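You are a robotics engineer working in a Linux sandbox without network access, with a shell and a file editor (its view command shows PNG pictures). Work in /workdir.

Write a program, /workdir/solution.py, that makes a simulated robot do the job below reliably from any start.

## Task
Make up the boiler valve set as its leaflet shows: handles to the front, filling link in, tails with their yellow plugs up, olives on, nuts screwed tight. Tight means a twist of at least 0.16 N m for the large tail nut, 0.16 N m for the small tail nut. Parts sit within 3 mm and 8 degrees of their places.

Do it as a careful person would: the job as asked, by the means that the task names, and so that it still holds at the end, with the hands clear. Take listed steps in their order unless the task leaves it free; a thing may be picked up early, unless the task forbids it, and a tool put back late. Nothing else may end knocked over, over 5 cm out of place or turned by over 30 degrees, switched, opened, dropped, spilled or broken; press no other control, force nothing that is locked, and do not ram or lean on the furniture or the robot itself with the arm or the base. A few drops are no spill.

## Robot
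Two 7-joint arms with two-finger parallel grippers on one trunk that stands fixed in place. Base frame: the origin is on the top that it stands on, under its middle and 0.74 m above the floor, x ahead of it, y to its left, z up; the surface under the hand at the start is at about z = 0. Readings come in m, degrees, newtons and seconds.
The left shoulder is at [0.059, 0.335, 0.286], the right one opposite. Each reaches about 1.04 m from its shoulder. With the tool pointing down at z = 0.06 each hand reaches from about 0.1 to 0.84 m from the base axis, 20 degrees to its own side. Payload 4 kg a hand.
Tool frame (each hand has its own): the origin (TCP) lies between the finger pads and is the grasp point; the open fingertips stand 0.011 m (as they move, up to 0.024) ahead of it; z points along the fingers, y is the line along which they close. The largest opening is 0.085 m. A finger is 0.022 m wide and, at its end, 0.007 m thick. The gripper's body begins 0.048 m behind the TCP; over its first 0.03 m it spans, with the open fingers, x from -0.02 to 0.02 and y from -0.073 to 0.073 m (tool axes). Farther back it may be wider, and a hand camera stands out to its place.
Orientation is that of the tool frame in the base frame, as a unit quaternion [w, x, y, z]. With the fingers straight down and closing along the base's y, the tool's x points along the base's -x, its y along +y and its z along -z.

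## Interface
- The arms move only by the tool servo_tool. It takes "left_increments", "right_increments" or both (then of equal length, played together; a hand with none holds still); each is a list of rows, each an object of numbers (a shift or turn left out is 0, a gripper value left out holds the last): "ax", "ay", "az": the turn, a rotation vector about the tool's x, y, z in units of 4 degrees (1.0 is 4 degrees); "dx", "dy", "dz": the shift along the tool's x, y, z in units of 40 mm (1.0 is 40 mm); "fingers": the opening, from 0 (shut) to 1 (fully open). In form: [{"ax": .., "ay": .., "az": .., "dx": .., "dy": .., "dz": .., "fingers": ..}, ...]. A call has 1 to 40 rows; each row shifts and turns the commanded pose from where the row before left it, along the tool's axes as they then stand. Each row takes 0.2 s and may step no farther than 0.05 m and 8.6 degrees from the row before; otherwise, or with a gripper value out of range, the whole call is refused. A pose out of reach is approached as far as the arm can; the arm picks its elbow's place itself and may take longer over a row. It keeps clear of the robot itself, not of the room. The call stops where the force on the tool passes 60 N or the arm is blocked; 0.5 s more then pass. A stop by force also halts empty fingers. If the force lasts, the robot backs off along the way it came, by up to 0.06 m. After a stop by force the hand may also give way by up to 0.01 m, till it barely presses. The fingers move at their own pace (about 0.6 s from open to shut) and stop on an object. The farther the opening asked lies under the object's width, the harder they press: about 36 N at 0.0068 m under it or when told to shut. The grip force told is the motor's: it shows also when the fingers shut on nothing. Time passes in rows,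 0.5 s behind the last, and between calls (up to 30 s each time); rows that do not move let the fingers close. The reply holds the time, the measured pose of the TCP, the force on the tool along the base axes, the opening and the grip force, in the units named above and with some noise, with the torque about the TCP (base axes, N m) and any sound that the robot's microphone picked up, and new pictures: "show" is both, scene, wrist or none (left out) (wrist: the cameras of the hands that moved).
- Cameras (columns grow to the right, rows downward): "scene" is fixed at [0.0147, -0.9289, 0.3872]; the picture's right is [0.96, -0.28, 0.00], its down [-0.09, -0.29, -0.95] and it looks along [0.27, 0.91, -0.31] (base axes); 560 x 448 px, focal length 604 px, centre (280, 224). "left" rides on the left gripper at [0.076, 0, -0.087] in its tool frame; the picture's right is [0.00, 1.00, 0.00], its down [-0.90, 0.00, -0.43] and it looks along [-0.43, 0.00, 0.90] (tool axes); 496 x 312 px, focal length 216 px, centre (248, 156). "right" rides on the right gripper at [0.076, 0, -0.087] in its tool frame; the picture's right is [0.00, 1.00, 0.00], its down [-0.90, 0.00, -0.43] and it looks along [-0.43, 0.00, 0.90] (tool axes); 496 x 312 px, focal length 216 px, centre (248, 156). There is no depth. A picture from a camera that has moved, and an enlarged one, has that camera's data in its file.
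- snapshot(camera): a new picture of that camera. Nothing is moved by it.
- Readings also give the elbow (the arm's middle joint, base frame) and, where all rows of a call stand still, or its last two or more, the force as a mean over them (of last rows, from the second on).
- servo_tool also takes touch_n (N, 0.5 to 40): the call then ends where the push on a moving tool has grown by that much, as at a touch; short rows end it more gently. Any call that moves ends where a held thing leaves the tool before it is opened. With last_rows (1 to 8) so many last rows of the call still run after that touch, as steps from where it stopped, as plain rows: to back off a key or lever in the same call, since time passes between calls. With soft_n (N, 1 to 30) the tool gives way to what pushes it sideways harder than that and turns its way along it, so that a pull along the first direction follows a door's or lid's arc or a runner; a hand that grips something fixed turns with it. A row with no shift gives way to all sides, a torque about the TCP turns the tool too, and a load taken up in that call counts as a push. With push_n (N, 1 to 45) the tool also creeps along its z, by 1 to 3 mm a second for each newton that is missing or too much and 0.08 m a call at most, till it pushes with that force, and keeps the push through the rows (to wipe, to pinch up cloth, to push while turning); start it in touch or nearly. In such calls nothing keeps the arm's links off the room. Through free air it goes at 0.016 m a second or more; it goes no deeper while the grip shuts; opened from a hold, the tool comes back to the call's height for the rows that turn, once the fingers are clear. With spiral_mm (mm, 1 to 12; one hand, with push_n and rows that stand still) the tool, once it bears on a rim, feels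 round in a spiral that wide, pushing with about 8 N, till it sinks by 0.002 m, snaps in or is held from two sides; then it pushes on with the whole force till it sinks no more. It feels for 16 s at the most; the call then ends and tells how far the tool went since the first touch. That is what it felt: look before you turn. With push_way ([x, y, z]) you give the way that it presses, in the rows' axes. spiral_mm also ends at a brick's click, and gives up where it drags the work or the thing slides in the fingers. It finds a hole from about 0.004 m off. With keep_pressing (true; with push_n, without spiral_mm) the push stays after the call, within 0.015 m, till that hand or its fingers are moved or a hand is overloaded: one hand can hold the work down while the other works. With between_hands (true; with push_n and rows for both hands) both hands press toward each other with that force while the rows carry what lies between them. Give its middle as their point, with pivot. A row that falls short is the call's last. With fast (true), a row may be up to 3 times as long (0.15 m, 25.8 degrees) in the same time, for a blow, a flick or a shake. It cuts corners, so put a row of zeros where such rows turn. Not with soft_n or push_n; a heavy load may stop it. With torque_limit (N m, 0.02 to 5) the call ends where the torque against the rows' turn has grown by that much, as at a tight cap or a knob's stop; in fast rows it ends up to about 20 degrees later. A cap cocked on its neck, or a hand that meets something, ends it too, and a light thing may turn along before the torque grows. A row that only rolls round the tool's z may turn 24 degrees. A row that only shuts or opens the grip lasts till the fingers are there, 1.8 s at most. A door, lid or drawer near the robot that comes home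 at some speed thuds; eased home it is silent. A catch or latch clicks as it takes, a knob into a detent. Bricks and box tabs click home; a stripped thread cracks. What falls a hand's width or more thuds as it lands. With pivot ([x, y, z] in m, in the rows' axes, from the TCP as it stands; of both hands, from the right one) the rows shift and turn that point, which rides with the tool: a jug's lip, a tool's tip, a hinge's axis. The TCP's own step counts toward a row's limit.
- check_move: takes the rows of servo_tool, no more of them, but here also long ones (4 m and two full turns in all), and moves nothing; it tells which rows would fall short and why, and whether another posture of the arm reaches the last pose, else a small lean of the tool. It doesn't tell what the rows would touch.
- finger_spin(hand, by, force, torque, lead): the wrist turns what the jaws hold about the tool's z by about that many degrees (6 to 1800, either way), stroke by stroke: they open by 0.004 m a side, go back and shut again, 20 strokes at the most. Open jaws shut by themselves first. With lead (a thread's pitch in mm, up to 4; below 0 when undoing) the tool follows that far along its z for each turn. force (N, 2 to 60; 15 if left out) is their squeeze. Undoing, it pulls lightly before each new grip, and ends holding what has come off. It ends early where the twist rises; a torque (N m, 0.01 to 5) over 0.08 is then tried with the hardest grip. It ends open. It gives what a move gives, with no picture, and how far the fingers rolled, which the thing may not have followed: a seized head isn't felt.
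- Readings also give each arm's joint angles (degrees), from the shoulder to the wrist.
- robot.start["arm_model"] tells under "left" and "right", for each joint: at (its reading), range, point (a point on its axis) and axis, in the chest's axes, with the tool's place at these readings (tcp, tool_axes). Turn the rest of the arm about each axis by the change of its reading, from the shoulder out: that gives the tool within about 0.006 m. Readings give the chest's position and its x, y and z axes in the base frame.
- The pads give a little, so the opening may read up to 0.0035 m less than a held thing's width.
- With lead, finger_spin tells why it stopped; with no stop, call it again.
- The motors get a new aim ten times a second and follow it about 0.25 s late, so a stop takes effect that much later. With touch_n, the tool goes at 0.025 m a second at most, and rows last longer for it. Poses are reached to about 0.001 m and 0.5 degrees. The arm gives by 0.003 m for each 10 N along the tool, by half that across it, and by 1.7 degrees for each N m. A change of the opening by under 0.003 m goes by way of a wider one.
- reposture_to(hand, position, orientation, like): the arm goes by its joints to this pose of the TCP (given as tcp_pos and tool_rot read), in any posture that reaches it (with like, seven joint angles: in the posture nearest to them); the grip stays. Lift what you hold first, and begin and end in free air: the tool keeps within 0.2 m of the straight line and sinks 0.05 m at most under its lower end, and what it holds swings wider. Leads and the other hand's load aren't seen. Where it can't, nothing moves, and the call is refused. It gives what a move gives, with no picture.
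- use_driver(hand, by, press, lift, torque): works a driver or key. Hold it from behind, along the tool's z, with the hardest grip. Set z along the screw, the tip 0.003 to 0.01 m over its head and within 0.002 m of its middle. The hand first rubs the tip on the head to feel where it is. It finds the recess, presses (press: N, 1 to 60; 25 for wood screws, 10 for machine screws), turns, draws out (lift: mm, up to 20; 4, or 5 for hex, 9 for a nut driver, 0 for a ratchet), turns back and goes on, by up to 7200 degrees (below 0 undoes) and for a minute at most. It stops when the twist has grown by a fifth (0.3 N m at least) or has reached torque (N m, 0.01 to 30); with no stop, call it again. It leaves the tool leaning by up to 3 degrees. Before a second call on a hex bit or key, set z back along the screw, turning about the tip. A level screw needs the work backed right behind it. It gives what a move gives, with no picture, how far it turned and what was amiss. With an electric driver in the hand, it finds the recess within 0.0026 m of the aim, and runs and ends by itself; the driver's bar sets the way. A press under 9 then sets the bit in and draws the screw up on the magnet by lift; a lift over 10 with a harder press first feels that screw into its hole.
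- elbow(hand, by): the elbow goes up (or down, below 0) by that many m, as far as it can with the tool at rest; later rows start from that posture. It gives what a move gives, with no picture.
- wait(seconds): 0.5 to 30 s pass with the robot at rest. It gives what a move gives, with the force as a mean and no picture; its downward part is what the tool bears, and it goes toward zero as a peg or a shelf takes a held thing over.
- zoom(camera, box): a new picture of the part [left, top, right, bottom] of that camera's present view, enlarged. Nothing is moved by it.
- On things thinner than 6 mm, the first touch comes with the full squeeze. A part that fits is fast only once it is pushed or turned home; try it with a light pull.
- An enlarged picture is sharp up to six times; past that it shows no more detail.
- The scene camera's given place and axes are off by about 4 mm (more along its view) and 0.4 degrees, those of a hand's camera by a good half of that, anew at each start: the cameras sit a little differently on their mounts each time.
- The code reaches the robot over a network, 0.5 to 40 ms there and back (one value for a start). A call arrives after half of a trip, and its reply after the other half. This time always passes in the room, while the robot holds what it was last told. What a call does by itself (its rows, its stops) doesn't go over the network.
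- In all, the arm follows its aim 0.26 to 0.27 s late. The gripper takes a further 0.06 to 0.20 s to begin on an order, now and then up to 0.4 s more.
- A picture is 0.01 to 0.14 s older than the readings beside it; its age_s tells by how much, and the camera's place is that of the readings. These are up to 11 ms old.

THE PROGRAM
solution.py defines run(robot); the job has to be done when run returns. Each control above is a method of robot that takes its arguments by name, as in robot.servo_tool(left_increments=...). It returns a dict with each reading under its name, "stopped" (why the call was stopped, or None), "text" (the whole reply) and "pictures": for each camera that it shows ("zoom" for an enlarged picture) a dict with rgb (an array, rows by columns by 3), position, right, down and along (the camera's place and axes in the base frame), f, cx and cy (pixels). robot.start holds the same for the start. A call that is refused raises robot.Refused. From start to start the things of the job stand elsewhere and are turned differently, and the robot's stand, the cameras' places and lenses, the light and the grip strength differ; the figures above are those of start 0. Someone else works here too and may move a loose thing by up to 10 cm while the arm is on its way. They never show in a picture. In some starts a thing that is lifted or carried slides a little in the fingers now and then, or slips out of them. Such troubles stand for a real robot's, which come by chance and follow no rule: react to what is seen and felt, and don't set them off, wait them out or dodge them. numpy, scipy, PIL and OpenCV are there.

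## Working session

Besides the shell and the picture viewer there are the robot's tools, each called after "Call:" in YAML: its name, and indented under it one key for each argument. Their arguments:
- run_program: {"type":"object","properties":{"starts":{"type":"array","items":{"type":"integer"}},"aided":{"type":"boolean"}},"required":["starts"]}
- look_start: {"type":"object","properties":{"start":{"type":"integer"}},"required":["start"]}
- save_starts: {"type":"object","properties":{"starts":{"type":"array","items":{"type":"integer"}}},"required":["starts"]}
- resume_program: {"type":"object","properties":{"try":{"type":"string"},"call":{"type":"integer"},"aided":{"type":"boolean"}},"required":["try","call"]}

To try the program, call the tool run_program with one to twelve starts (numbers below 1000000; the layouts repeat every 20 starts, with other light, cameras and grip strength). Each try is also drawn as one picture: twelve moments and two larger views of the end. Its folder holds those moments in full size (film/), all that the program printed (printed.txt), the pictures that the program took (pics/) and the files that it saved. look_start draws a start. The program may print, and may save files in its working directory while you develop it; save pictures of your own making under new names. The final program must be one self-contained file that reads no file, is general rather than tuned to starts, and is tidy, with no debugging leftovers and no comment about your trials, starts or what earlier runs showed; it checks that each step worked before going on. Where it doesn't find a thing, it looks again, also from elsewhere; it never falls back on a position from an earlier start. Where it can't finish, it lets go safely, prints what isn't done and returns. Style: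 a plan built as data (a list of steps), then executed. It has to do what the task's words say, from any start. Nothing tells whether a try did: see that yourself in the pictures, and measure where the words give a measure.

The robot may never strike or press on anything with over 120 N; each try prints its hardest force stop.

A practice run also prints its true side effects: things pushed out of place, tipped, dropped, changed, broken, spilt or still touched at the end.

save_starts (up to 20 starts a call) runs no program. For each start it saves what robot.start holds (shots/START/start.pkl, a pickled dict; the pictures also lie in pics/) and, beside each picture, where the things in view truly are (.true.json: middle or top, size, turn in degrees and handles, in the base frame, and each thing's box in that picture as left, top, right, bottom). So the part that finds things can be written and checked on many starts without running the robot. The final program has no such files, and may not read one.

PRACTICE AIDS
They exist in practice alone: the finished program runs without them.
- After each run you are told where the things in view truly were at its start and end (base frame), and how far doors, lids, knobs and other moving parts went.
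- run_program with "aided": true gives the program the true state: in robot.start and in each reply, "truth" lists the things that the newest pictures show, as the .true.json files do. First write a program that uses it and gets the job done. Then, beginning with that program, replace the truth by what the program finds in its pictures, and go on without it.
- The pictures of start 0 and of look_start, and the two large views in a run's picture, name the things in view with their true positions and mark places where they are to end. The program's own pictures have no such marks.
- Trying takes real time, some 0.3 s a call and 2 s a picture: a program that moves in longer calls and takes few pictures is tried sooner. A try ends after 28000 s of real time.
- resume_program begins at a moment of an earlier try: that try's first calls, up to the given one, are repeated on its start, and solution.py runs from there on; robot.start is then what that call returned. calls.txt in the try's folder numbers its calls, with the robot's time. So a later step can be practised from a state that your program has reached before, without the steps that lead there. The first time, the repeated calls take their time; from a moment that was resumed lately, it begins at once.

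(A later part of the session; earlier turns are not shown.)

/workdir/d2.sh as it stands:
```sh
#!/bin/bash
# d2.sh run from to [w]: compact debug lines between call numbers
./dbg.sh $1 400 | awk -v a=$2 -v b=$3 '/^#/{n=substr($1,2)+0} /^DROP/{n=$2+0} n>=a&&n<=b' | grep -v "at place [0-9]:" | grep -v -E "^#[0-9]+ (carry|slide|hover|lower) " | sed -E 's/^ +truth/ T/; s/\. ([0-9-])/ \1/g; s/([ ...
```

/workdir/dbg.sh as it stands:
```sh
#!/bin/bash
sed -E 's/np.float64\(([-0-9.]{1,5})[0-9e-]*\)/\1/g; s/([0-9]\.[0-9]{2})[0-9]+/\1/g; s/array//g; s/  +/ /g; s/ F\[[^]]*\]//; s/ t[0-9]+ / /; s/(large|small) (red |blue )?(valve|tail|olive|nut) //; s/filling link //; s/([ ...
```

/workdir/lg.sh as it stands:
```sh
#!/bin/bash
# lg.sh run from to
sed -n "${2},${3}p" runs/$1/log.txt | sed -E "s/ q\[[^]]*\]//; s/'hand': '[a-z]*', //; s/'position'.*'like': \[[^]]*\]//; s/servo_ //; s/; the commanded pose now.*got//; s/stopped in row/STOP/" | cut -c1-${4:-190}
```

Call:
run_program:
  starts: [100,101,102,103,104,105,106,107,108,109,110,111]
  aided: false

```text
start 100: the program ran to its end; ended at 1217 s after 886 calls; force stops 0; side effects: none; picture: runs/036_start100/film.png
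truly, at the start (base frame, m): large red-handled valve middle [0.294, 0.33, 0.049], turned -92.0 degrees; large plugged copper tail middle [0.378, -0.426, 0.051], turned -86.0 degrees; large tail olive middle [0.223, -0.438, 0.028], turned -86.0 degrees; small red-handled valve middle [0.29, 0.215, 0.049], turned -92.0 degrees; small plugged copper tail middle [0.364, -0.241, 0.051], turned -86.0 degrees; small blue-handled valve middle [0.394, 0.212, 0.049], turned -92.0 degrees; small plugged copper tail middle [0.369, -0.302, 0.051], turned -86.0 degrees; large blue-handled valve middle [0.397, 0.327, 0.049], turned -92.0 degrees; large plugged copper tail middle [0.373, -0.364, 0.051], turned -86.0 degrees; large tail olive middle [0.219, -0.376, 0.028], turned -86.0 degrees; filling link middle [0.212, 0.273, 0.029], turned -92.0 degrees; large tail nut middle [0.298, -0.432, 0.026], turned -86.0 degrees; small tail nut middle [0.284, -0.247, 0.026], turned -86.0 degrees; small tail nut middle [0.298, -0.298, 0.026], turned 77.0 degrees; large tail nut middle [0.293, -0.37, 0.026], turned -86.0 degrees; valve set leaflet middle [0.575, -0.061, 0.133], turned -90.0 degrees
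truly, at the end (base frame, m): large red-handled valve middle [0.28, 0.079, 0.06], turned -92.0 degrees; large plugged copper tail middle [0.285, 0.079, 0.135], turned 94.0 degrees; small red-handled valve middle [0.28, 0.014, 0.06], turned -93.0 degrees; small plugged copper tail middle [0.285, 0.013, 0.135], turned -148.0 degrees; small blue-handled valve middle [0.293, -0.053, 0.06], turned -93.0 degrees; small plugged copper tail middle [0.285, -0.053, 0.135], turned 62.0 degrees; large blue-handled valve middle [0.292, -0.12, 0.06], turned -92.0 degrees; large plugged copper tail middle [0.285, -0.12, 0.135], turned 18.0 degrees; large tail olive middle [0.285, -0.119, 0.107], turned -92.0 degrees; filling link middle [0.318, -0.087, 0.092], turned -90.0 degrees; large tail nut middle [0.285, -0.12, 0.104], turned 36.0 degrees; small tail nut middle [0.285, -0.052, 0.104], turned -40.0 degrees; small tail nut middle [0.285, 0.013, 0.104], turned 139.0 degrees; large tail nut middle [0.285, 0.079, 0.104], turned 37.0 degrees; blue t-shirt middle [0.47, -0.695, 0.03], its own corners (two of the hem, then the upper outer ends) [[0.555, -0.836, 0.006], [0.545, -0.67, 0.014], [0.503, -0.796, 0.061], [0.543, -0.778, 0.011]], the middle of its top edge [0.577, -0.537, 0.022], 18% lying open; tail board middle [0.291, -0.339, 0.016], turned -86.0 degrees
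The valve set is made up.
calls 886 real 2019

start 101: the program ran to its end; ended at 1529 s after 1105 calls; force stops 0; side effects: none; picture: runs/036_start101/film.png
truly, at the start (base frame, m): large red-handled valve middle [0.334, 0.289, 0.049], turned -86.0 degrees; large plugged copper tail middle [0.362, -0.466, 0.051], turned -93.0 degrees; large tail olive middle [0.207, -0.457, 0.028], turned -93.0 degrees; small red-handled valve middle [0.343, 0.175, 0.049], turned -86.0 degrees; small plugged copper tail middle [0.372, -0.28, 0.051], turned -93.0 degrees; small blue-handled valve middle [0.446, 0.182, 0.049], turned -86.0 degrees; small plugged copper tail middle [0.369, -0.342, 0.051], turned -93.0 degrees; large blue-handled valve middle [0.436, 0.297, 0.049], turned -86.0 degrees; large plugged copper tail middle [0.366, -0.404, 0.051], turned -93.0 degrees; large tail olive middle [0.211, -0.395, 0.028], turned -93.0 degrees; filling link middle [0.259, 0.224, 0.029], turned -86.0 degrees; large tail nut middle [0.273, -0.475, 0.026], turned -35.0 degrees; small tail nut middle [0.277, -0.267, 0.026], turned -17.0 degrees; small tail nut middle [0.289, -0.337, 0.026], turned -93.0 degrees; large tail nut middle [0.286, -0.399, 0.026], turned -93.0 degrees; valve jig middle [0.335, -0.07, 0.028], turned -90.0 degrees
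truly, at the end (base frame, m): large red-handled valve middle [0.33, 0.029, 0.06], turned -92.0 degrees; large plugged copper tail middle [0.335, 0.029, 0.135], turned 140.0 degrees; small red-handled valve middle [0.33, -0.037, 0.06], turned -93.0 degrees; small plugged copper tail middle [0.335, -0.103, 0.135], turned 34.0 degrees; small blue-handled valve middle [0.343, -0.104, 0.06], turned -92.0 degrees; small plugged copper tail middle [0.335, -0.037, 0.135], turned -156.0 degrees; large blue-handled valve middle [0.342, -0.169, 0.06], turned -92.0 degrees; large plugged copper tail middle [0.335, -0.168, 0.135], turned -19.0 degrees; large tail olive middle [0.335, -0.169, 0.107], turned -92.0 degrees; filling link middle [0.368, -0.137, 0.092], turned -90.0 degrees; large tail nut middle [0.335, 0.028, 0.104], turned 97.0 degrees; small tail nut middle [0.335, -0.037, 0.104], turned 81.0 degrees; small tail nut middle [0.335, -0.103, 0.104], turned -40.0 degrees; large tail nut middle [0.335, -0.169, 0.104], turned 37.0 degrees; blue t-shirt middle [0.52, -0.745, 0.03], its own corners (two of the hem, then the upper outer ends) [[0.605, -0.886, 0.006], [0.595, -0.72, 0.014], [0.553, -0.846, 0.061], [0.593, -0.828, 0.011]], the middle of its top edge [0.627, -0.587, 0.022], 18% lying open; tail board middle [0.288, -0.367, 0.016], turned -93.0 degrees
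large blue valve at place 4: the left arm did not get through: stopped in row 7 (left hand): the held thing left the tool; the commanded pose is now the measured one
large blue valve at place 4: the large blue valve is not to be seen standing on its board
filling link at place 3: the right arm did not get through: stopped in row 8 (right hand): the held thing left the tool; the commanded pose is now the measured one
filling link at place 3: the filling link is not to be seen standing on its board
The valve set is made up.
calls 1105 real 2306

start 102: the program ran to its end; ended at 1253 s after 953 calls; force stops 0; side effects: none; picture: runs/036_start102/film.png
truly, at the start (base frame, m): large red-handled valve middle [0.3, 0.368, 0.049], turned -91.0 degrees; large plugged copper tail middle [0.395, -0.373, 0.051], turned -86.0 degrees; large tail olive middle [0.241, -0.384, 0.028], turned -86.0 degrees; small red-handled valve middle [0.298, 0.253, 0.049], turned -91.0 degrees; small plugged copper tail middle [0.382, -0.187, 0.051], turned -86.0 degrees; small tail olive middle [0.227, -0.199, 0.029], turned -86.0 degrees; small blue-handled valve middle [0.401, 0.252, 0.049], turned -91.0 degrees; small plugged copper tail middle [0.386, -0.249, 0.051], turned -86.0 degrees; small tail olive middle [0.232, -0.26, 0.029], turned -86.0 degrees; large blue-handled valve middle [0.402, 0.367, 0.049], turned -91.0 degrees; large plugged copper tail middle [0.391, -0.311, 0.051], turned -86.0 degrees; large tail olive middle [0.236, -0.322, 0.028], turned -86.0 degrees; filling link middle [0.219, 0.31, 0.029], turned -91.0 degrees; large tail nut middle [0.328, -0.371, 0.026], turned -59.0 degrees; small tail nut middle [0.302, -0.193, 0.026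], turned -86.0 degrees; small tail nut middle [0.302, -0.245, 0.026], turned -96.0 degrees
truly, at the end (base frame, m): large red-handled valve middle [0.28, 0.128, 0.06], turned -92.0 degrees; large plugged copper tail middle [0.285, 0.128, 0.135], turned -21.0 degrees; large tail olive middle [0.285, -0.07, 0.107], turned -92.0 degrees; small red-handled valve middle [0.28, 0.064, 0.06], turned -92.0 degrees; small plugged copper tail middle [0.285, 0.063, 0.135], turned -71.0 degrees; small blue-handled valve middle [0.293, -0.004, 0.06], turned -93.0 degrees; small plugged copper tail middle [0.285, -0.004, 0.135], turned 143.0 degrees; large blue-handled valve middle [0.292, -0.07, 0.06], turned -92.0 degrees; large plugged copper tail middle [0.285, -0.07, 0.135], turned -116.0 degrees; filling link middle [0.318, -0.038, 0.092], turned -90.0 degrees; large tail nut middle [0.285, -0.07, 0.104], turned 35.0 degrees; small tail nut middle [0.285, -0.004, 0.104], turned -40.0 degrees; small tail nut middle [0.285, 0.063, 0.104], turned -40.0 degrees; large tail nut middle [0.285, 0.128, 0.104], turned -23.0 degrees; blue t-shirt middle [0.47, -0.645, 0.03], its own corners (two of the hem, then the upper outer ends) [[0.555, -0.786, 0.006], [0.545, -0.62, 0.014], [0.503, -0.746, 0.061], [0.543, -0.728, 0.011]], the middle of its top edge [0.577, -0.487, 0.022], 18% lying open; wash crate middle [0.455, -0.78, 0.025], turned -90.0 degrees
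large olive at place 4: the right arm did not get through: stopped in row 4 (right hand): the held thing left the tool; the commanded pose is now the measured one
The valve set is made up.
calls 953 real 2031

start 103: the program ran to its end; ended at 1137 s after 834 calls; force stops 0; side effects: none; picture: runs/036_start103/film.png
truly, at the start (base frame, m): large red-handled valve middle [0.334, 0.337, 0.049], turned -89.0 degrees; large plugged copper tail middle [0.454, -0.474, 0.051], turned -91.0 degrees; large tail olive middle [0.299, -0.472, 0.028], turned -91.0 degrees; small red-handled valve middle [0.336, 0.222, 0.049], turned -89.0 degrees; small plugged copper tail middle [0.457, -0.289, 0.051], turned -91.0 degrees; small tail olive middle [0.302, -0.287, 0.029], turned -91.0 degrees; small blue-handled valve middle [0.439, 0.223, 0.049], turned -89.0 degrees; small plugged copper tail middle [0.456, -0.351, 0.051], turned -91.0 degrees; small tail olive middle [0.301, -0.349, 0.029], turned -91.0 degrees; large blue-handled valve middle [0.436, 0.338, 0.049], turned -89.0 degrees; large plugged copper tail middle [0.455, -0.413, 0.051], turned -91.0 degrees; large tail olive middle [0.3, -0.41, 0.028], turned -91.0 degrees; filling link middle [0.255, 0.275, 0.029], turned -89.0 degrees; large tail nut middle [0.383, -0.474, 0.026], turned -95.0 degrees; small tail nut middle [0.377, -0.287, 0.026], turned -91.0 degrees; small tail nut middle [0.376, -0.349, 0.026], turned -91.0 degrees
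truly, at the end (base frame, m): large red-handled valve middle [0.33, 0.029, 0.06], turned -92.0 degrees; large plugged copper tail middle [0.335, 0.028, 0.135], turned -47.0 degrees; small red-handled valve middle [0.33, -0.037, 0.06], turned -93.0 degrees; small plugged copper tail middle [0.335, -0.037, 0.135], turned 6.0 degrees; small blue-handled valve middle [0.343, -0.103, 0.06], turned -93.0 degrees; small plugged copper tail middle [0.335, -0.103, 0.135], turned 42.0 degrees; large blue-handled valve middle [0.342, -0.17, 0.06], turned -92.0 degrees; large plugged copper tail middle [0.335, -0.17, 0.135], turned -51.0 degrees; large tail olive middle [0.335, -0.17, 0.107], turned -97.0 degrees; filling link middle [0.368, -0.137, 0.092], turned -89.0 degrees; large tail nut middle [0.335, -0.169, 0.104], turned 37.0 degrees; small tail nut middle [0.335, -0.037, 0.104], turned -41.0 degrees; small tail nut middle [0.335, -0.103, 0.104], turned 19.0 degrees; large tail nut middle [0.335, 0.028, 0.104], turned 35.0 degrees; tail board middle [0.376, -0.382, 0.016], turned -90.0 degrees; blue t-shirt middle [0.52, -0.745, 0.03], its own corners (two of the hem, then the upper outer ends) [[0.605, -0.886, 0.006], [0.595, -0.72, 0.014], [0.553, -0.846, 0.061], [0.593, -0.828, 0.011]], the middle of its top edge [0.627, -0.587, 0.022], 18% lying open
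The valve set is made up.
calls 834 real 1934

start 104: the program ran to its end; ended at 1158 s after 861 calls; force stops 0; side effects: none; picture: runs/036_start104/film.png
truly, at the start (base frame, m): large red-handled valve middle [0.335, 0.383, 0.049], turned -86.0 degrees; large plugged copper tail middle [0.364, -0.374, 0.051], turned -91.0 degrees; large tail olive middle [0.209, -0.37, 0.028], turned -91.0 degrees; small red-handled valve middle [0.342, 0.269, 0.049], turned -86.0 degrees; small plugged copper tail middle [0.368, -0.188, 0.051], turned -91.0 degrees; small tail olive middle [0.213, -0.184, 0.029], turned -91.0 degrees; small blue-handled valve middle [0.445, 0.276, 0.049], turned -86.0 degrees; small plugged copper tail middle [0.367, -0.25, 0.051], turned -91.0 degrees; small tail olive middle [0.212, -0.246, 0.029], turned -91.0 degrees; large blue-handled valve middle [0.437, 0.39, 0.049], turned -86.0 degrees; large plugged copper tail middle [0.366, -0.312, 0.051], turned -91.0 degrees; large tail olive middle [0.211, -0.308, 0.028], turned -91.0 degrees; filling link middle [0.259, 0.318, 0.029], turned -86.0 degrees; large tail nut middle [0.302, -0.389, 0.026], turned 63.0 degrees; small tail nut middle [0.295, -0.194, 0.026], turned 76.0 degrees; small tail nut middle [0.287, -0.248, 0.026], turned -91.0 degrees
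truly, at the end (base frame, m): large red-handled valve middle [0.33, 0.129, 0.06], turned -92.0 degrees; large plugged copper tail middle [0.335, -0.068, 0.135], turned 118.0 degrees; small red-handled valve middle [0.33, 0.064, 0.06], turned -92.0 degrees; small plugged copper tail middle [0.335, 0.064, 0.135], turned -22.0 degrees; small blue-handled valve middle [0.343, -0.004, 0.06], turned -92.0 degrees; small plugged copper tail middle [0.335, -0.003, 0.135], turned 5.0 degrees; large blue-handled valve middle [0.342, -0.069, 0.06], turned -92.0 degrees; large plugged copper tail middle [0.335, 0.129, 0.135], turned -11.0 degrees; filling link middle [0.368, -0.037, 0.092], turned -90.0 degrees; large tail nut middle [0.335, -0.069, 0.104], turned 157.0 degrees; small tail nut middle [0.335, -0.003, 0.104], turned 140.0 degrees; small tail nut middle [0.335, 0.063, 0.104], turned -41.0 degrees; large tail nut middle [0.335, 0.129, 0.104], turned -24.0 degrees; blue t-shirt middle [0.52, -0.645, 0.03], its own corners (two of the hem, then the upper outer ends) [[0.605, -0.786, 0.006], [0.595, -0.62, 0.014], [0.553, -0.746, 0.061], [0.593, -0.728, 0.011]], the middle of its top edge [0.627, -0.487, 0.022], 18% lying open; valve board middle [0.354, 0.324, 0.009], turned -86.0 degrees; wash crate middle [0.505, -0.78, 0.025], turned -90.0 degrees
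The valve set is made up.
calls 861 real 2017

start 105: the program ran to its end; ended at 1594 s after 1129 calls; force stops 0; side effects: none; picture: runs/036_start105/film.png
truly, at the start (base frame, m): large red-handled valve middle [0.345, 0.382, 0.049], turned -96.0 degrees; large plugged copper tail middle [0.451, -0.431, 0.051], turned -87.0 degrees; large tail olive middle [0.296, -0.44, 0.028], turned -87.0 degrees; small red-handled valve middle [0.334, 0.267, 0.049], turned -96.0 degrees; small plugged copper tail middle [0.44, -0.246, 0.051], turned -87.0 degrees; small tail olive middle [0.285, -0.255, 0.029], turned -87.0 degrees; small blue-handled valve middle [0.437, 0.257, 0.049], turned -96.0 degrees; small plugged copper tail middle [0.443, -0.308, 0.051], turned -87.0 degrees; small tail olive middle [0.289, -0.316, 0.029], turned -87.0 degrees; large blue-handled valve middle [0.447, 0.371, 0.049], turned -96.0 degrees; large plugged copper tail middle [0.447, -0.369, 0.051], turned -87.0 degrees; large tail olive middle [0.292, -0.378, 0.028], turned -87.0 degrees; filling link middle [0.26, 0.33, 0.029], turned -96.0 degrees; large tail nut middle [0.356, -0.436, 0.026], turned -52.0 degrees; small tail nut middle [0.36, -0.25, 0.026], turned -87.0 degrees; small tail nut middle [0.364, -0.312, 0.026], turned -87.0 degrees
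truly, at the end (base frame, m): large red-handled valve middle [0.33, 0.079, 0.06], turned -92.0 degrees; large plugged copper tail middle [0.335, -0.119, 0.135], turned -44.0 degrees; small red-handled valve middle [0.33, 0.013, 0.06], turned -93.0 degrees; small plugged copper tail middle [0.335, 0.013, 0.135], turned 52.0 degrees; small blue-handled valve middle [0.343, -0.053, 0.06], turned -93.0 degrees; small plugged copper tail middle [0.335, -0.053, 0.135], turned -119.0 degrees; large blue-handled valve middle [0.342, -0.119, 0.06], turned -92.0 degrees; large plugged copper tail middle [0.335, 0.079, 0.135], turned 70.0 degrees; large tail olive middle [0.335, -0.119, 0.107], turned -32.0 degrees; filling link middle [0.368, -0.087, 0.092], turned -90.0 degrees; large tail nut middle [0.335, 0.079, 0.104], turned 36.0 degrees; small tail nut middle [0.335, 0.013, 0.104], turned -41.0 degrees; small tail nut middle [0.335, -0.053, 0.104], turned -40.0 degrees; large tail nut middle [0.335, -0.119, 0.104], turned 36.0 degrees; blue t-shirt middle [0.52, -0.695, 0.03], its own corners (two of the hem, then the upper outer ends) [[0.605, -0.836, 0.006], [0.595, -0.67, 0.014], [0.553, -0.796, 0.061], [0.593, -0.778, 0.011]], the middle of its top edge [0.627, -0.537, 0.022], 18% lying open; tail board middle [0.366, -0.342, 0.016], turned -87.0 degrees
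small blue valve at place 3: the left arm did not get through: stopped in row 12 (left hand): the held thing left the tool; the commanded pose is now the measured one
small blue valve at place 3: the small blue valve is not to be seen standing on its board
small blue valve at place 3: the left arm did not get through: stopped in row 7 (left hand): the held thing left the tool; the commanded pose is now the measured one
small blue valve at place 3: something is in the way of the small blue valve
large olive at place 4: the right arm did not get through: stopped in row 16 (right hand): the held thing left the tool; the commanded pose is now the measured one
The valve set is made up.
calls 1129 real 2310

start 106: the program ran to its end; ended at 1165 s after 805 calls; force stops 0; side effects: none; picture: runs/036_start106/film.png
truly, at the start (base frame, m): large red-handled valve middle [0.378, 0.284, 0.049], turned -89.0 degrees; large plugged copper tail middle [0.434, -0.527, 0.051], turned -90.0 degrees; large tail olive middle [0.279, -0.526, 0.028], turned -90.0 degrees; small red-handled valve middle [0.38, 0.169, 0.049], turned -89.0 degrees; small plugged copper tail middle [0.435, -0.341, 0.051], turned -90.0 degrees; small tail olive middle [0.28, -0.34, 0.029], turned -90.0 degrees; small blue-handled valve middle [0.483, 0.171, 0.049], turned -89.0 degrees; small plugged copper tail middle [0.435, -0.403, 0.051], turned -90.0 degrees; small tail olive middle [0.28, -0.402, 0.029], turned -90.0 degrees; large blue-handled valve middle [0.48, 0.286, 0.049], turned -89.0 degrees; large plugged copper tail middle [0.434, -0.465, 0.051], turned -90.0 degrees; large tail olive middle [0.279, -0.464, 0.028], turned -90.0 degrees; filling link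 middle [0.299, 0.222, 0.029], turned -89.0 degrees; large tail nut middle [0.354, -0.526, 0.026], turned -90.0 degrees; small tail nut middle [0.337, -0.342, 0.026], turned 93.0 degrees; small tail nut middle [0.355, -0.402, 0.026], turned -90.0 degrees
truly, at the end (base frame, m): large red-handled valve middle [0.33, -0.02, 0.06], turned -92.0 degrees; large plugged copper tail middle [0.335, -0.02, 0.135], turned -134.0 degrees; small red-handled valve middle [0.33, -0.087, 0.06], turned -93.0 degrees; small plugged copper tail middle [0.335, -0.154, 0.135], turned -75.0 degrees; small blue-handled valve middle [0.343, -0.154, 0.06], turned -92.0 degrees; small plugged copper tail middle [0.335, -0.087, 0.135], turned -89.0 degrees; large blue-handled valve middle [0.342, -0.22, 0.06], turned -92.0 degrees; large plugged copper tail middle [0.335, -0.219, 0.135], turned 103.0 degrees; large tail olive middle [0.335, -0.22, 0.107], turned -92.0 degrees; filling link middle [0.368, -0.187, 0.092], turned -90.0 degrees; large tail nut middle [0.335, -0.219, 0.104], turned 36.0 degrees; small tail nut middle [0.335, -0.087, 0.104], turned -162.0 degrees; small tail nut middle [0.335, -0.153, 0.104], turned 19.0 degrees; large tail nut middle [0.335, -0.02, 0.104], turned 37.0 degrees; tail board middle [0.354, -0.433, 0.016], turned -91.0 degrees; black van tray middle [0.265, 0.705, 0.015], turned -90.0 degrees
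The valve set is made up.
calls 805 real 1971

start 107: the program ran to its end; ended at 1152 s after 839 calls; force stops 0; side effects: none; picture: runs/036_start107/film.png
truly, at the start (base frame, m): large red-handled valve middle [0.353, 0.388, 0.049], turned -94.0 degrees; large plugged copper tail middle [0.337, -0.39, 0.051], turned -104.0 degrees; large tail olive middle [0.186, -0.353, 0.028], turned -104.0 degrees; small red-handled valve middle [0.344, 0.273, 0.049], turned -94.0 degrees; small plugged copper tail middle [0.381, -0.209, 0.051], turned -104.0 degrees; small tail olive middle [0.231, -0.172, 0.029], turned -104.0 degrees; small blue-handled valve middle [0.447, 0.266, 0.049], turned -94.0 degrees; small plugged copper tail middle [0.367, -0.269, 0.051], turned -104.0 degrees; small tail olive middle [0.216, -0.232, 0.029], turned -104.0 degrees; large blue-handled valve middle [0.455, 0.38, 0.049], turned -94.0 degrees; large plugged copper tail middle [0.352, -0.33, 0.051], turned -104.0 degrees; large tail olive middle [0.201, -0.293, 0.028], turned -104.0 degrees; filling link middle [0.268, 0.334, 0.029], turned -94.0 degrees; large tail nut middle [0.259, -0.371, 0.026], turned -104.0 degrees; small tail nut middle [0.304, -0.19, 0.026], turned -104.0 degrees; small tail nut middle [0.278, -0.247, 0.026], turned 177.0 degrees
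truly, at the end (base frame, m): large red-handled valve middle [0.33, 0.13, 0.06], turned -92.0 degrees; large plugged copper tail middle [0.335, -0.069, 0.135], turned 84.0 degrees; small red-handled valve middle [0.33, 0.063, 0.06], turned -91.0 degrees; small plugged copper tail middle [0.335, 0.063, 0.135], turned 129.0 degrees; small blue-handled valve middle [0.343, -0.004, 0.06], turned -92.0 degrees; small plugged copper tail middle [0.335, -0.003, 0.135], turned 59.0 degrees; large blue-handled valve middle [0.342, -0.069, 0.06], turned -92.0 degrees; large plugged copper tail middle [0.335, 0.13, 0.135], turned 174.0 degrees; large tail olive middle [0.335, -0.069, 0.107], turned -106.0 degrees; filling link middle [0.368, -0.037, 0.092], turned -90.0 degrees; large tail nut middle [0.335, -0.068, 0.104], turned -22.0 degrees; small tail nut middle [0.335, -0.003, 0.104], turned -41.0 degrees; small tail nut middle [0.335, 0.063, 0.104], turned -100.0 degrees; large tail nut middle [0.335, 0.13, 0.104], turned -25.0 degrees; blue t-shirt middle [0.52, -0.645, 0.03], its own corners (two of the hem, then the upper outer ends) [[0.605, -0.786, 0.006], [0.595, -0.62, 0.014], [0.553, -0.746, 0.061], [0.593, -0.728, 0.011]], the middle of its top edge [0.627, -0.487, 0.022], 18% lying open; valve board middle [0.363, 0.327, 0.009], turned -94.0 degrees
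The valve set is made up.
calls 839 real 1952

start 108: the program ran to its end; ended at 1199 s after 880 calls; force stops 0; side effects: none; picture: runs/036_start108/film.png
truly, at the start (base frame, m): large red-handled valve middle [0.264, 0.413, 0.049], turned -74.0 degrees; large plugged copper tail middle [0.345, -0.393, 0.051], turned -102.0 degrees; large tail olive middle [0.194, -0.36, 0.028], turned -102.0 degrees; small red-handled valve middle [0.294, 0.302, 0.049], turned -74.0 degrees; small plugged copper tail middle [0.384, -0.211, 0.051], turned -102.0 degrees; small blue-handled valve middle [0.394, 0.33, 0.049], turned -74.0 degrees; small plugged copper tail middle [0.371, -0.271, 0.051], turned -102.0 degrees; large blue-handled valve middle [0.362, 0.44, 0.049], turned -74.0 degrees; large plugged copper tail middle [0.358, -0.332, 0.051], turned -102.0 degrees; large tail olive middle [0.207, -0.3, 0.028], turned -102.0 degrees; filling link middle [0.203, 0.334, 0.029], turned -74.0 degrees; large tail nut middle [0.267, -0.376, 0.026], turned -102.0 degrees; small tail nut middle [0.306, -0.194, 0.026], turned -102.0 degrees; small tail nut middle [0.281, -0.254, 0.026], turned -27.0 degrees; large tail nut middle [0.28, -0.315, 0.026], turned -102.0 degrees; valve jig middle [0.285, 0.03, 0.028], turned -90.0 degrees
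truly, at the end (base frame, m): large red-handled valve middle [0.28, 0.13, 0.06], turned -92.0 degrees; large plugged copper tail middle [0.285, 0.129, 0.135], turned -77.0 degrees; large tail olive middle [0.285, -0.069, 0.107], turned -105.0 degrees; small red-handled valve middle [0.28, 0.062, 0.06], turned -92.0 degrees; small plugged copper tail middle [0.285, 0.062, 0.135], turned 54.0 degrees; small blue-handled valve middle [0.293, -0.004, 0.06], turned -92.0 degrees; small plugged copper tail middle [0.285, -0.003, 0.135], turned 33.0 degrees; large blue-handled valve middle [0.292, -0.069, 0.06], turned -92.0 degrees; large plugged copper tail middle [0.285, -0.069, 0.135], turned -164.0 degrees; filling link middle [0.317, -0.038, 0.092], turned -90.0 degrees; large tail nut middle [0.285, -0.069, 0.104], turned -21.0 degrees; small tail nut middle [0.285, 0.062, 0.104], turned -40.0 degrees; small tail nut middle [0.285, -0.003, 0.104], turned 18.0 degrees; large tail nut middle [0.285, 0.129, 0.104], turned -25.0 degrees; blue t-shirt middle [0.47, -0.645, 0.03], its own corners (two of the hem, then the upper outer ends) [[0.555, -0.786, 0.006], [0.545, -0.62, 0.014], [0.503, -0.746, 0.061], [0.543, -0.728, 0.011]], the middle of its top edge [0.577, -0.487, 0.022], 18% lying open; valve board middle [0.294, 0.359, 0.009], turned -74.0 degrees
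The valve set is made up.
calls 880 real 1976

start 109: the program ran to its end; ended at 1183 s after 874 calls; force stops 0; side effects: none; picture: runs/036_start109/film.png
truly, at the start (base frame, m): large red-handled valve middle [0.334, 0.285, 0.049], turned -93.0 degrees; large plugged copper tail middle [0.369, -0.484, 0.051], turned -99.0 degrees; large tail olive middle [0.216, -0.46, 0.028], turned -99.0 degrees; small red-handled valve middle [0.327, 0.17, 0.049], turned -93.0 degrees; small plugged copper tail middle [0.398, -0.3, 0.051], turned -99.0 degrees; small blue-handled valve middle [0.43, 0.164, 0.049], turned -93.0 degrees; small plugged copper tail middle [0.388, -0.362, 0.051], turned -99.0 degrees; large blue-handled valve middle [0.436, 0.279, 0.049], turned -93.0 degrees; large plugged copper tail middle [0.379, -0.423, 0.051], turned -99.0 degrees; large tail olive middle [0.226, -0.399, 0.028], turned -99.0 degrees; filling link middle [0.251, 0.23, 0.029], turned -93.0 degrees; large tail nut middle [0.29, -0.472, 0.026], turned -99.0 degrees; small tail nut middle [0.319, -0.288, 0.026], turned -99.0 degrees; small tail nut middle [0.309, -0.349, 0.026], turned -99.0 degrees; large tail nut middle [0.3, -0.41, 0.026], turned -99.0 degrees; valve set leaflet middle [0.616, -0.04, 0.133], turned -90.0 degrees
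truly, at the end (base frame, m): large red-handled valve middle [0.33, 0.029, 0.06], turned -92.0 degrees; large plugged copper tail middle [0.335, 0.028, 0.135], turned 29.0 degrees; small red-handled valve middle [0.33, -0.037, 0.06], turned -92.0 degrees; small plugged copper tail middle [0.335, -0.037, 0.135], turned 174.0 degrees; small blue-handled valve middle [0.343, -0.104, 0.06], turned -92.0 degrees; small plugged copper tail middle [0.335, -0.103, 0.135], turned -37.0 degrees; large blue-handled valve middle [0.342, -0.17, 0.06], turned -92.0 degrees; large plugged copper tail middle [0.335, -0.17, 0.135], turned -22.0 degrees; large tail olive middle [0.335, -0.17, 0.107], turned -103.0 degrees; filling link middle [0.368, -0.137, 0.092], turned -90.0 degrees; large tail nut middle [0.335, 0.029, 0.104], turned 36.0 degrees; small tail nut middle [0.335, -0.103, 0.104], turned -40.0 degrees; small tail nut middle [0.335, -0.037, 0.104], turned -40.0 degrees; large tail nut middle [0.335, -0.17, 0.104], turned 38.0 degrees; blue t-shirt middle [0.52, -0.745, 0.03], its own corners (two of the hem, then the upper outer ends) [[0.605, -0.886, 0.006], [0.595, -0.72, 0.014], [0.553, -0.846, 0.061], [0.593, -0.828, 0.011]], the middle of its top edge [0.627, -0.587, 0.022], 18% lying open; tail board middle [0.305, -0.38, 0.016], turned -99.0 degrees
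The valve set is made up.
calls 874 real 1971

start 110: the program ran to its end; ended at 1155 s after 824 calls; force stops 0; side effects: none; picture: runs/036_start110/film.png
truly, at the start (base frame, m): large red-handled valve middle [0.288, 0.328, 0.049], turned -84.0 degrees; large plugged copper tail middle [0.345, -0.442, 0.051], turned -87.0 degrees; large tail olive middle [0.191, -0.449, 0.028], turned -87.0 degrees; small red-handled valve middle [0.301, 0.214, 0.049], turned -84.0 degrees; small plugged copper tail middle [0.337, -0.256, 0.051], turned -87.0 degrees; small tail olive middle [0.182, -0.263, 0.029], turned -87.0 degrees; small blue-handled valve middle [0.403, 0.225, 0.049], turned -84.0 degrees; small plugged copper tail middle [0.34, -0.318, 0.051], turned -87.0 degrees; large blue-handled valve middle [0.39, 0.34, 0.049], turned -84.0 degrees; large plugged copper tail middle [0.343, -0.38, 0.051], turned -87.0 degrees; large tail olive middle [0.188, -0.387, 0.028], turned -87.0 degrees; filling link middle [0.215, 0.26, 0.029], turned -84.0 degrees; large tail nut middle [0.265, -0.446, 0.026], turned -87.0 degrees; small tail nut middle [0.257, -0.26, 0.026], turned -87.0 degrees; small tail nut middle [0.26, -0.322, 0.026], turned -87.0 degrees; large tail nut middle [0.263, -0.384, 0.026], turned -87.0 degrees
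truly, at the end (base frame, m): large red-handled valve middle [0.28, 0.079, 0.06], turned -92.0 degrees; large plugged copper tail middle [0.285, 0.079, 0.135], turned 153.0 degrees; large tail olive middle [0.285, -0.12, 0.107], turned -92.0 degrees; small red-handled valve middle [0.28, 0.013, 0.06], turned -92.0 degrees; small plugged copper tail middle [0.285, 0.013, 0.135], turned -145.0 degrees; small blue-handled valve middle [0.293, -0.054, 0.06], turned -92.0 degrees; small plugged copper tail middle [0.285, -0.053, 0.135], turned 67.0 degrees; large blue-handled valve middle [0.292, -0.12, 0.06], turned -92.0 degrees; large plugged copper tail middle [0.285, -0.12, 0.135], turned -35.0 degrees; filling link middle [0.317, -0.087, 0.092], turned -89.0 degrees; large tail nut middle [0.285, -0.12, 0.104], turned 36.0 degrees; small tail nut middle [0.285, 0.013, 0.104], turned -40.0 degrees; small tail nut middle [0.285, -0.053, 0.104], turned -40.0 degrees; large tail nut middle [0.285, 0.079, 0.104], turned 35.0 degrees; blue t-shirt middle [0.47, -0.695, 0.03], its own corners (two of the hem, then the upper outer ends) [[0.555, -0.836, 0.006], [0.545, -0.67, 0.014], [0.503, -0.796, 0.061], [0.543, -0.778, 0.011]], the middle of its top edge [0.577, -0.537, 0.022], 18% lying open; tail board middle [0.261, -0.352, 0.016], turned -88.0 degrees
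The valve set is made up.
calls 824 real 1956

start 111: the program ran to its end; ended at 1244 s after 933 calls; force stops 0; side effects: none; picture: runs/036_start111/film.png
truly, at the start (base frame, m): large red-handled valve middle [0.282, 0.428, 0.049], turned -88.0 degrees; large plugged copper tail middle [0.35, -0.347, 0.051], turned -95.0 degrees; large tail olive middle [0.196, -0.332, 0.028], turned -95.0 degrees; small red-handled valve middle [0.286, 0.313, 0.049], turned -88.0 degrees; small plugged copper tail middle [0.368, -0.162, 0.051], turned -95.0 degrees; small blue-handled valve middle [0.389, 0.316, 0.049], turned -88.0 degrees; small plugged copper tail middle [0.362, -0.223, 0.051], turned -95.0 degrees; large blue-handled valve middle [0.385, 0.431, 0.049], turned -88.0 degrees; large plugged copper tail middle [0.356, -0.285, 0.051], turned -95.0 degrees; large tail olive middle [0.202, -0.271, 0.028], turned -95.0 degrees; filling link middle [0.204, 0.365, 0.029], turned -88.0 degrees; large tail nut middle [0.271, -0.339, 0.026], turned -95.0 degrees; small tail nut middle [0.288, -0.154, 0.026], turned -95.0 degrees; small tail nut middle [0.3, -0.225, 0.026], turned 135.0 degrees; large tail nut middle [0.277, -0.278, 0.026], turned -95.0 degrees; valve set leaflet middle [0.559, 0.103, 0.133], turned -89.0 degrees
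truly, at the end (base frame, m): large red-handled valve middle [0.28, 0.179, 0.06], turned -92.0 degrees; large plugged copper tail middle [0.285, 0.179, 0.135], turned 156.0 degrees; small red-handled valve middle [0.28, 0.113, 0.06], turned -93.0 degrees; small plugged copper tail middle [0.285, 0.112, 0.135], turned -139.0 degrees; small blue-handled valve middle [0.293, 0.047, 0.06], turned -93.0 degrees; small plugged copper tail middle [0.285, 0.047, 0.135], turned -2.0 degrees; large blue-handled valve middle [0.292, -0.02, 0.06], turned -92.0 degrees; large plugged copper tail middle [0.285, -0.019, 0.135], turned -70.0 degrees; large tail olive middle [0.285, -0.019, 0.107], turned -96.0 degrees; filling link middle [0.318, 0.013, 0.092], turned -90.0 degrees; large tail nut middle [0.285, -0.02, 0.104], turned -24.0 degrees; small tail nut middle [0.285, 0.047, 0.104], turned -40.0 degrees; small tail nut middle [0.285, 0.112, 0.104], turned 140.0 degrees; large tail nut middle [0.285, 0.178, 0.104], turned -24.0 degrees; blue t-shirt middle [0.47, -0.595, 0.03], its own corners (two of the hem, then the upper outer ends) [[0.555, -0.736, 0.006], [0.545, -0.57, 0.014], [0.503, -0.696, 0.061], [0.543, -0.678, 0.011]], the middle of its top edge [0.577, -0.437, 0.022], 18% lying open; wash crate middle [0.455, -0.73, 0.025], turned -90.0 degrees
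small nut at place 2: the right arm did not get through: out of reach
The valve set is made up.
calls 931 real 2071
```

```bash
cd /workdir && cat > chk.py <<'E'
"""chk.py run: last stroke torques and olive feel of each start"""
import sys,glob,re
for d in sorted(glob.glob(f'runs/{sys.argv[1]}_*')):
    L=open(d+'/log.txt').read().splitlines(); D=open(d+'/dbg.txt').read(); out=[]
    for m in re.finditer(r'#(\d+) t\d+ (\w)\w+ nut stroke w([\d.]+).*\((\d+), \'(.*)\'\)\n#\d+ t\d+ \w+ nut tight.*\(array\(\[(.*?)\]\), ([\d.]+)',D):
        l=[x for x in L if x.startswith(f'#{m[1]} ')][0]; lim=re.search(r"torque_limit': ([\d.]+)",l)[1]; T=eval(re.search(r' T(\[.*?\])',l)[1])
        out.append(f"{m[2]}:{m[4]}deg lim{lim} Tz{T[2]} w{m[3]}")
    felt=re.findall(r'olive felt w([\d.]+).* (True|False)',D)
    print(d[-3:],' | '.join(out),' olives',[w for w,_ in felt])
E
python3 chk.py 036; grep -n "torque" runs/036_start100/log.txt | tail -2 | cut -c1-420; ./d2.sh 036_start111 600 760 200 | head -30
```

```text
100 l:1434deg lim0.25 Tz-0.02 w30.0 | s:1452deg lim0.25 Tz0.02 w23.2 | s:1451deg lim0.25 Tz0.02 w23.2 | l:1435deg lim0.25 Tz0.01 w29.7  olives ['24.9', '17.8', '18.0', '24.9']
101 l:1433deg lim0.25 Tz0.0 w31.4 | s:1449deg lim0.25 Tz0.01 w23.2 | s:1451deg lim0.25 Tz-0.02 w23.1 | l:1433deg lim0.25 Tz0.02 w30.1  olives ['24.9', '17.6', '17.5', '24.6']
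102 l:1434deg lim0.25 Tz0.0 w31.1 | s:1477deg lim0.25 Tz0.0 w22.1 | s:1476deg lim0.25 Tz-0.01 w22.5 | l:1435deg lim0.25 Tz0.02 w30.0  olives ['24.9', '17.8', '17.8', '24.4']
103 l:1435deg lim0.25 Tz0.0 w30.1 | s:1478deg lim0.25 Tz0.0 w22.3 | s:1453deg lim0.25 Tz-0.02 w22.3 | l:1433deg lim0.25 Tz0.0 w29.9  olives ['24.4', '17.8', '17.7', '24.7']
104 l:1433deg lim0.25 Tz0.01 w31.2 | s:1452deg lim0.25 Tz0.04 w23.3 | s:1451deg lim0.25 Tz0.0 w23.3 | l:1433deg lim0.25 Tz0.01 w31.2  olives ['24.1', '17.8', '17.5', '25.0']
105 l:1434deg lim0.25 Tz-0.04 w30.0 | s:1451deg lim0.25 Tz-0.01 w23.3 | s:1451deg lim0.25 Tz-0.01 w23.2 | l:1434deg lim0.25 Tz-0.01 w30.0  olives ['24.6', '17.7', '17.8', '21.8', '24.4']
106 l:1433deg lim0.25 Tz0.02 w29.9 | s:1453deg lim0.25 Tz0.04 w21.7 | s:1452deg lim0.25 Tz0.0 w22.1 | l:1434deg lim0.25 Tz0.0 w30.1  olives ['24.3', '18.1', '17.6', '24.4']
107 l:1435deg lim0.25 Tz0.01 w31.4 | s:1463deg lim0.25 Tz0.01 w22.1 | s:1452deg lim0.25 Tz0.02 w23.1 | l:1432deg lim0.25 Tz0.02 w31.3  olives ['25.1', '18.2', '18.5', '25.2']
108 l:1435deg lim0.25 Tz-0.01 w31.1 | s:1476deg lim0.25 Tz0.0 w22.3 | s:1455deg lim0.25 Tz-0.03 w22.4 | l:1432deg lim0.25 Tz0.0 w31.3  olives ['25.2', '18.1', '18.1', '25.3']
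109 l:1435deg lim0.25 Tz0.05 w29.9 | s:1477deg lim0.25 Tz-0.02 w22.4 | s:1476deg lim0.25 Tz0.01 w22.5 | l:1432deg lim0.25 Tz-0.05 w30.0  olives ['25.3', '18.2', '18.0', '25.1']
110 l:1435deg lim0.25 Tz0.04 w30.0 | s:1476deg lim0.25 Tz0.03 w22.3 | s:1476deg lim0.25 Tz0.01 w22.6 | l:1434deg lim0.25 Tz-0.03 w29.9  olives ['25.0', '17.8', '17.9', '24.3']
111 l:1434deg lim0.25 Tz-0.04 w31.6 | s:1451deg lim0.25 Tz-0.01 w23.0 | s:1450deg lim0.25 Tz0.03 w23.6 | l:1435deg lim0.25 Tz0.02 w31.3  olives ['24.6', '17.7', '18.0', '24.6']
871:#871 1194.4 servo_ r n11 {'torque_limit': 0.25} p[284.8, -119.0, 133.2] q[0.0, 0.966, -0.258, -0.002] F[-1.7, -0.3, 0.4] T[0.0, 0.1, 0.02] w31.3 g33.8 J[84, 21, 53, 128, -25, 42, -44]  
879:#879 1208.6 servo_ r n35 {'torque_limit': 0.25} p[284.7, -119.6, 133.4] q[0.0, 0.953, 0.302, -0.002] F[0.2, 0.1, 1.3] T[-0.05, -0.04, 0.01] w29.7 g33.7 J[32, 17, -14, 126, 6, 38, -14] stopped in row 20 (right hand): the torque grew by the amount asked; the commanded pose is now the measured one 

#600 tight w38 ([-0.32, 0 , 0. ], 0.42)
#604 confirm w44 ([299, -225, 35], ([0 , -0.22, 0.04], 15.0))
#608 gripped w23 
#610 trouble w23 the right arm did not get through: out of reach
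#617 set down w23 (0, -30, [-1.23, 0.39, -0 ])
#627 confirm w43 ([541, -285, 18], ([0.54, -0.28, 0.02], 30.0))
#633 gripped w23 
#637 target w23 ([285, 111, 181], -0.15, 0.64)
#650 down w23 4.85
#658 stroke w23 (240, '')
#668 stroke w23 (481, '')
#677 stroke w23 (721, '')
#685 stroke w23 (961, '')
#698 stroke w23 (1201, '')
#708 stroke w22 (1380, '')
#721 stroke w23 (1451, 'stopped in row 25 (right hand): the torque grew by the amount asked; t')
#725 tight w30 ([0.15, 0.36, 0. ], 0.49)
#738 confirm w43 ([289, -152, 35], ([0.29, -0.15, 0.04], 25.5))
#745 gripped w23 
#749 target w23 ([285, 47, 181], -0.15, 0.65)
#759 down w23 8.51
```

View /workdir/runs/036_start105/film.png

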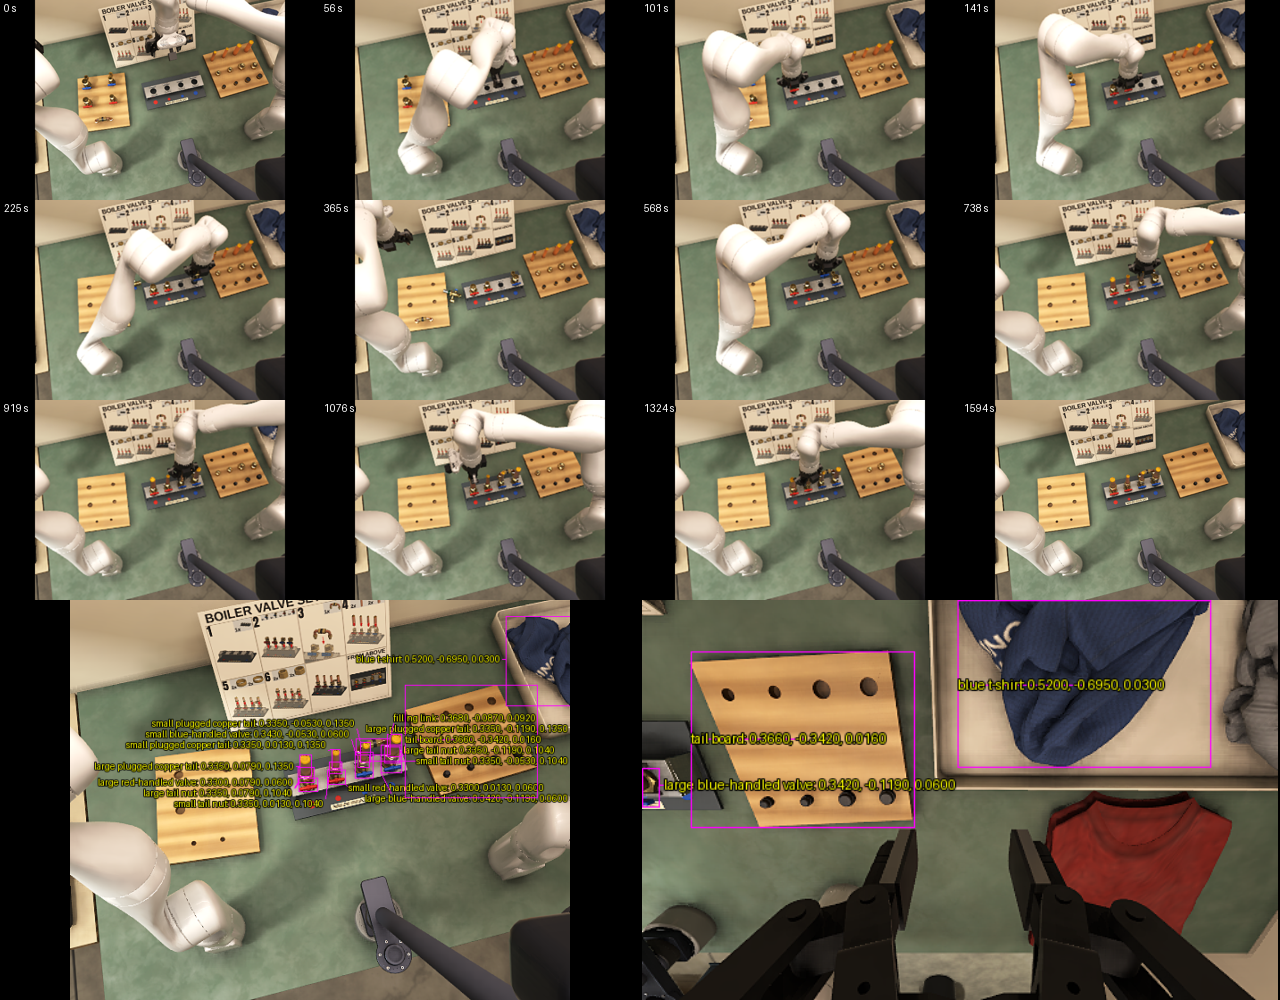

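```bash
cd /workdir && ./lg.sh 036_start111 603 618 210; echo; ./d2.sh 036_start105 100 420 150 | grep -v confirm | head -40; echo; ./d2.sh 036_start105 690 800 150 | grep -v "confirm.*None" | head -24
```

```text
#603 774.9 r n1  p[270.5, -225.1, 98.7] F[0.2, 0.2, -0.3] T[0.01, -0.01, -0.02] w44.1 g0.0 J[156, -23, 122, 142, 40, 32, -68]  
#604 zoom {'camera': 'right', 'box': [185, 87, 314, 168]}
#605 776.2 r n3  p[299.2, -225.0, 66.4] F[0.1, 0.3, 0.0] T[-0.04, 0.02, -0.02] w36.0 g0.0 J[161, -32, 129, 140, 55, 30, -64]  
#606 777.7 r n5 {'touch_n': 6} p[300.5, -224.9, 44.4] F[-0.2, 0.2, 0.1] T[-0.01, -0.06, -0.01] w36.0 g0.2 J[167, -35, 136, 141, 64, 26, -71]  
#607 778.6 r n2  p[300.5, -224.8, 43.3] F[0.2, -0.8, -0.3] T[0.01, 0.02, 0.0] w36.0 g0.0 J[167, -35, 137, 141, 64, 26, -71]  
#608 779.7 r n1  p[301.3, -224.6, 43.3] F[-0.8, -0.3, -0.4] T[0.0, 0.03, -0.02] w23.5 g33.8 J[167, -35, 137, 141, 64, 26, -71]  
#609 780.9 r n3 {'touch_n': 3.5} p[300.3, -225.2, 57.7] F[0.3, -0.3, -1.1] T[0.04, 0.02, 0.02] w23.5 g34.0 J[163, -33, 132, 141, 59, 29, -67]  
#610 785.0 r n20  p[291.4, -37.5, 218.8] F[-0.8, 0.5, -1.2] T[-0.03, -0.01, 0.02] w23.5 g34.0 J[176, -42, 91, 109, 44, 76, -36]  
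#611 786.1 r n3  p[291.4, -37.5, 219.8] F[-0.3, 0.4, 0.7] T[-0.01, 0.03, 0.01] w23.5 g34.1 J[176, -42, 91, 109, 44, 76, -36]  
#612 787.0 r n2 {'touch_n': 15} p[291.0, -37.4, 225.8] F[0.1, -0.4, 0.1] T[-0.02, 0.01, -0.01] w23.5 g33.7 J[175, -42, 90, 108, 43, 76, -36]  
#613 787.9 r n2  p[290.6, -39.0, 261.6] F[0.8, 0.4, -0.2] T[0.0, 0.01, 0.01] w23.5 g33.8 J[173, -39, 87, 104, 40, 81, -33]  
#614 790.4 r n10  p[500.4, -300.6, 290.4] F[-0.1, 1.3, 0.1] T[0.01, -0.01, 0.03] w23.5 g34.1 J[124, -37, 85, 103, 48, 73, -49]  
#615 791.1 r n1 {'show': 'wrist'} p[500.2, -300.2, 290.5] F[0.4, -0.5, -0.1] T[0.03, 0.0, -0.02] w23.5 g33.8 J[124, -37, 85, 103, 48, 73, -49]  
#616 793.3 r n8  p[540.6, -285.6, 50.5] F[0.0, -1.0, 0.1] T[0.02, -0.03, 0.02] w23.5 g33.2 J[149, -58, 120, 100, 58, 60, -80]  
#617 795.9 r n11 {'touch_n': 3} p[540.8, -285.8, 26.2] F[0.2, 0.1, 1.1] T[-0.01, 0.01, 0.05] w23.5 g33.6 J[149, -60, 122, 100, 61, 57, -82] STOP 11 (right hand): the force on the tool changed by as much as was 
#618 797.4 r n3  p[540.9, -285.8, 26.2] F[1.2, -0.1, -0.3] T[0.01, 0.01, 0.01] w28.0 g0.0 J[149, -60, 122, 100, 61, 57, -82]  


#105 gripped w22 
#107 trouble w0 the held thing left the tool; the commanded pose is now the measured one
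#131 trouble w43 the small blue valve is not to be seen standing on its board
#150 gripped w25 
#154 target w25 ([335, -119, 50], 0.07, 0.64)
#165 down w25 -0.20
#170 seated w46 ([-0.56, -0.11, 0. ], 0.29)
#185 strays [([401, 126, 26], 88, 0.61), ([297, -79, 46], 98, 0.38)]
#200 examined w85 ([401, 126, 25], 89, 0.66)
#207 rescue w37 ([401, 137, 42], -87, 0, 0)
#214 gripped w22 
#216 trouble w0 the held thing left the tool; the commanded pose is now the measured one
#233 strays [([337, 140, 9.95], 102, 0.62), ([324, -21, 104], 32, 0.5), ([293, -78, 40], 91, 0.38)]
#248 examined w85 ([337, 139, 10], 102, 0.66)
#255 rescue w36 ([343, 150, 30], 61, 0, 0)
#257 trouble w36 something is in the way of the small blue valve
#273 strays [([336, 140, 10], 103, 0.63), ([325, -23, 100], 31, 0.48), ([292, -74, 37], 92, 0.4)]
#288 examined w85 ([335, 140, 9.82], 103, 0.67)
#295 rescue w46 ([358, 179, 37], 60, 12, 0)
#299 gripped w31 
#302 set down w30 (-91, 60, [-0.67, -0.85, 6.98])
#319 strays [([530, 301, 11], 97, 0.59)]
#334 examined w85 ([530, 301, 10], 98, 0.63)
#335 rescue w37 ([530, 301, 27], 60, 48, 0)
#339 gripped w20 
#343 sag w19 (-7.5, 4.0, 0.6)
#345 set down w19 (-42, 75, [-0.45, 0.05, 1.98])
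#360 gripped w23 
#364 target w23 ([335, -53, 50], 0.07, 0.66)
#371 down w23 0.59
#376 seated w43 ([-0.64, 0.47, 0. ], -0.07)
#400 gripped w18 
#404 target w18 ([368, -86, 80], 0.63, 0.50)
#415 down w18 0.73
#420 seated w39 ([0.31, -0.98, 0. ], 1.18)


#691 felt w21 False
#706 strays [([322, -290, 24], 0, 0.68), ([361, -248, 32], 0, 0.57), ([365, -309, 32], 0, 0.55), ([288, -252, 24], 0, 0.5), ([377, -73, 37], 90, 0.47)
#721 examined w85 ([321, -290, 24], 0, 0.79)
#724 confirm w45 ([321, -290, 24], ([0.32, -0.29, 0.02], -108.61))
#729 gripped w24 
#734 target w24 ([335, -119, 181], 0.07, 0.70)
#742 down w24 6.18
#746 felt w24 True
#759 confirm w52 ([357, -435, 35], ([0.36, -0.43, 0.04], 8.0))
#765 gripped w32 
#769 target w32 ([335, 78, 181], 0.07, 0.61)
#781 down w32 0.01
#791 stroke w32 (240, '')
#800 stroke w32 (480, '')
```

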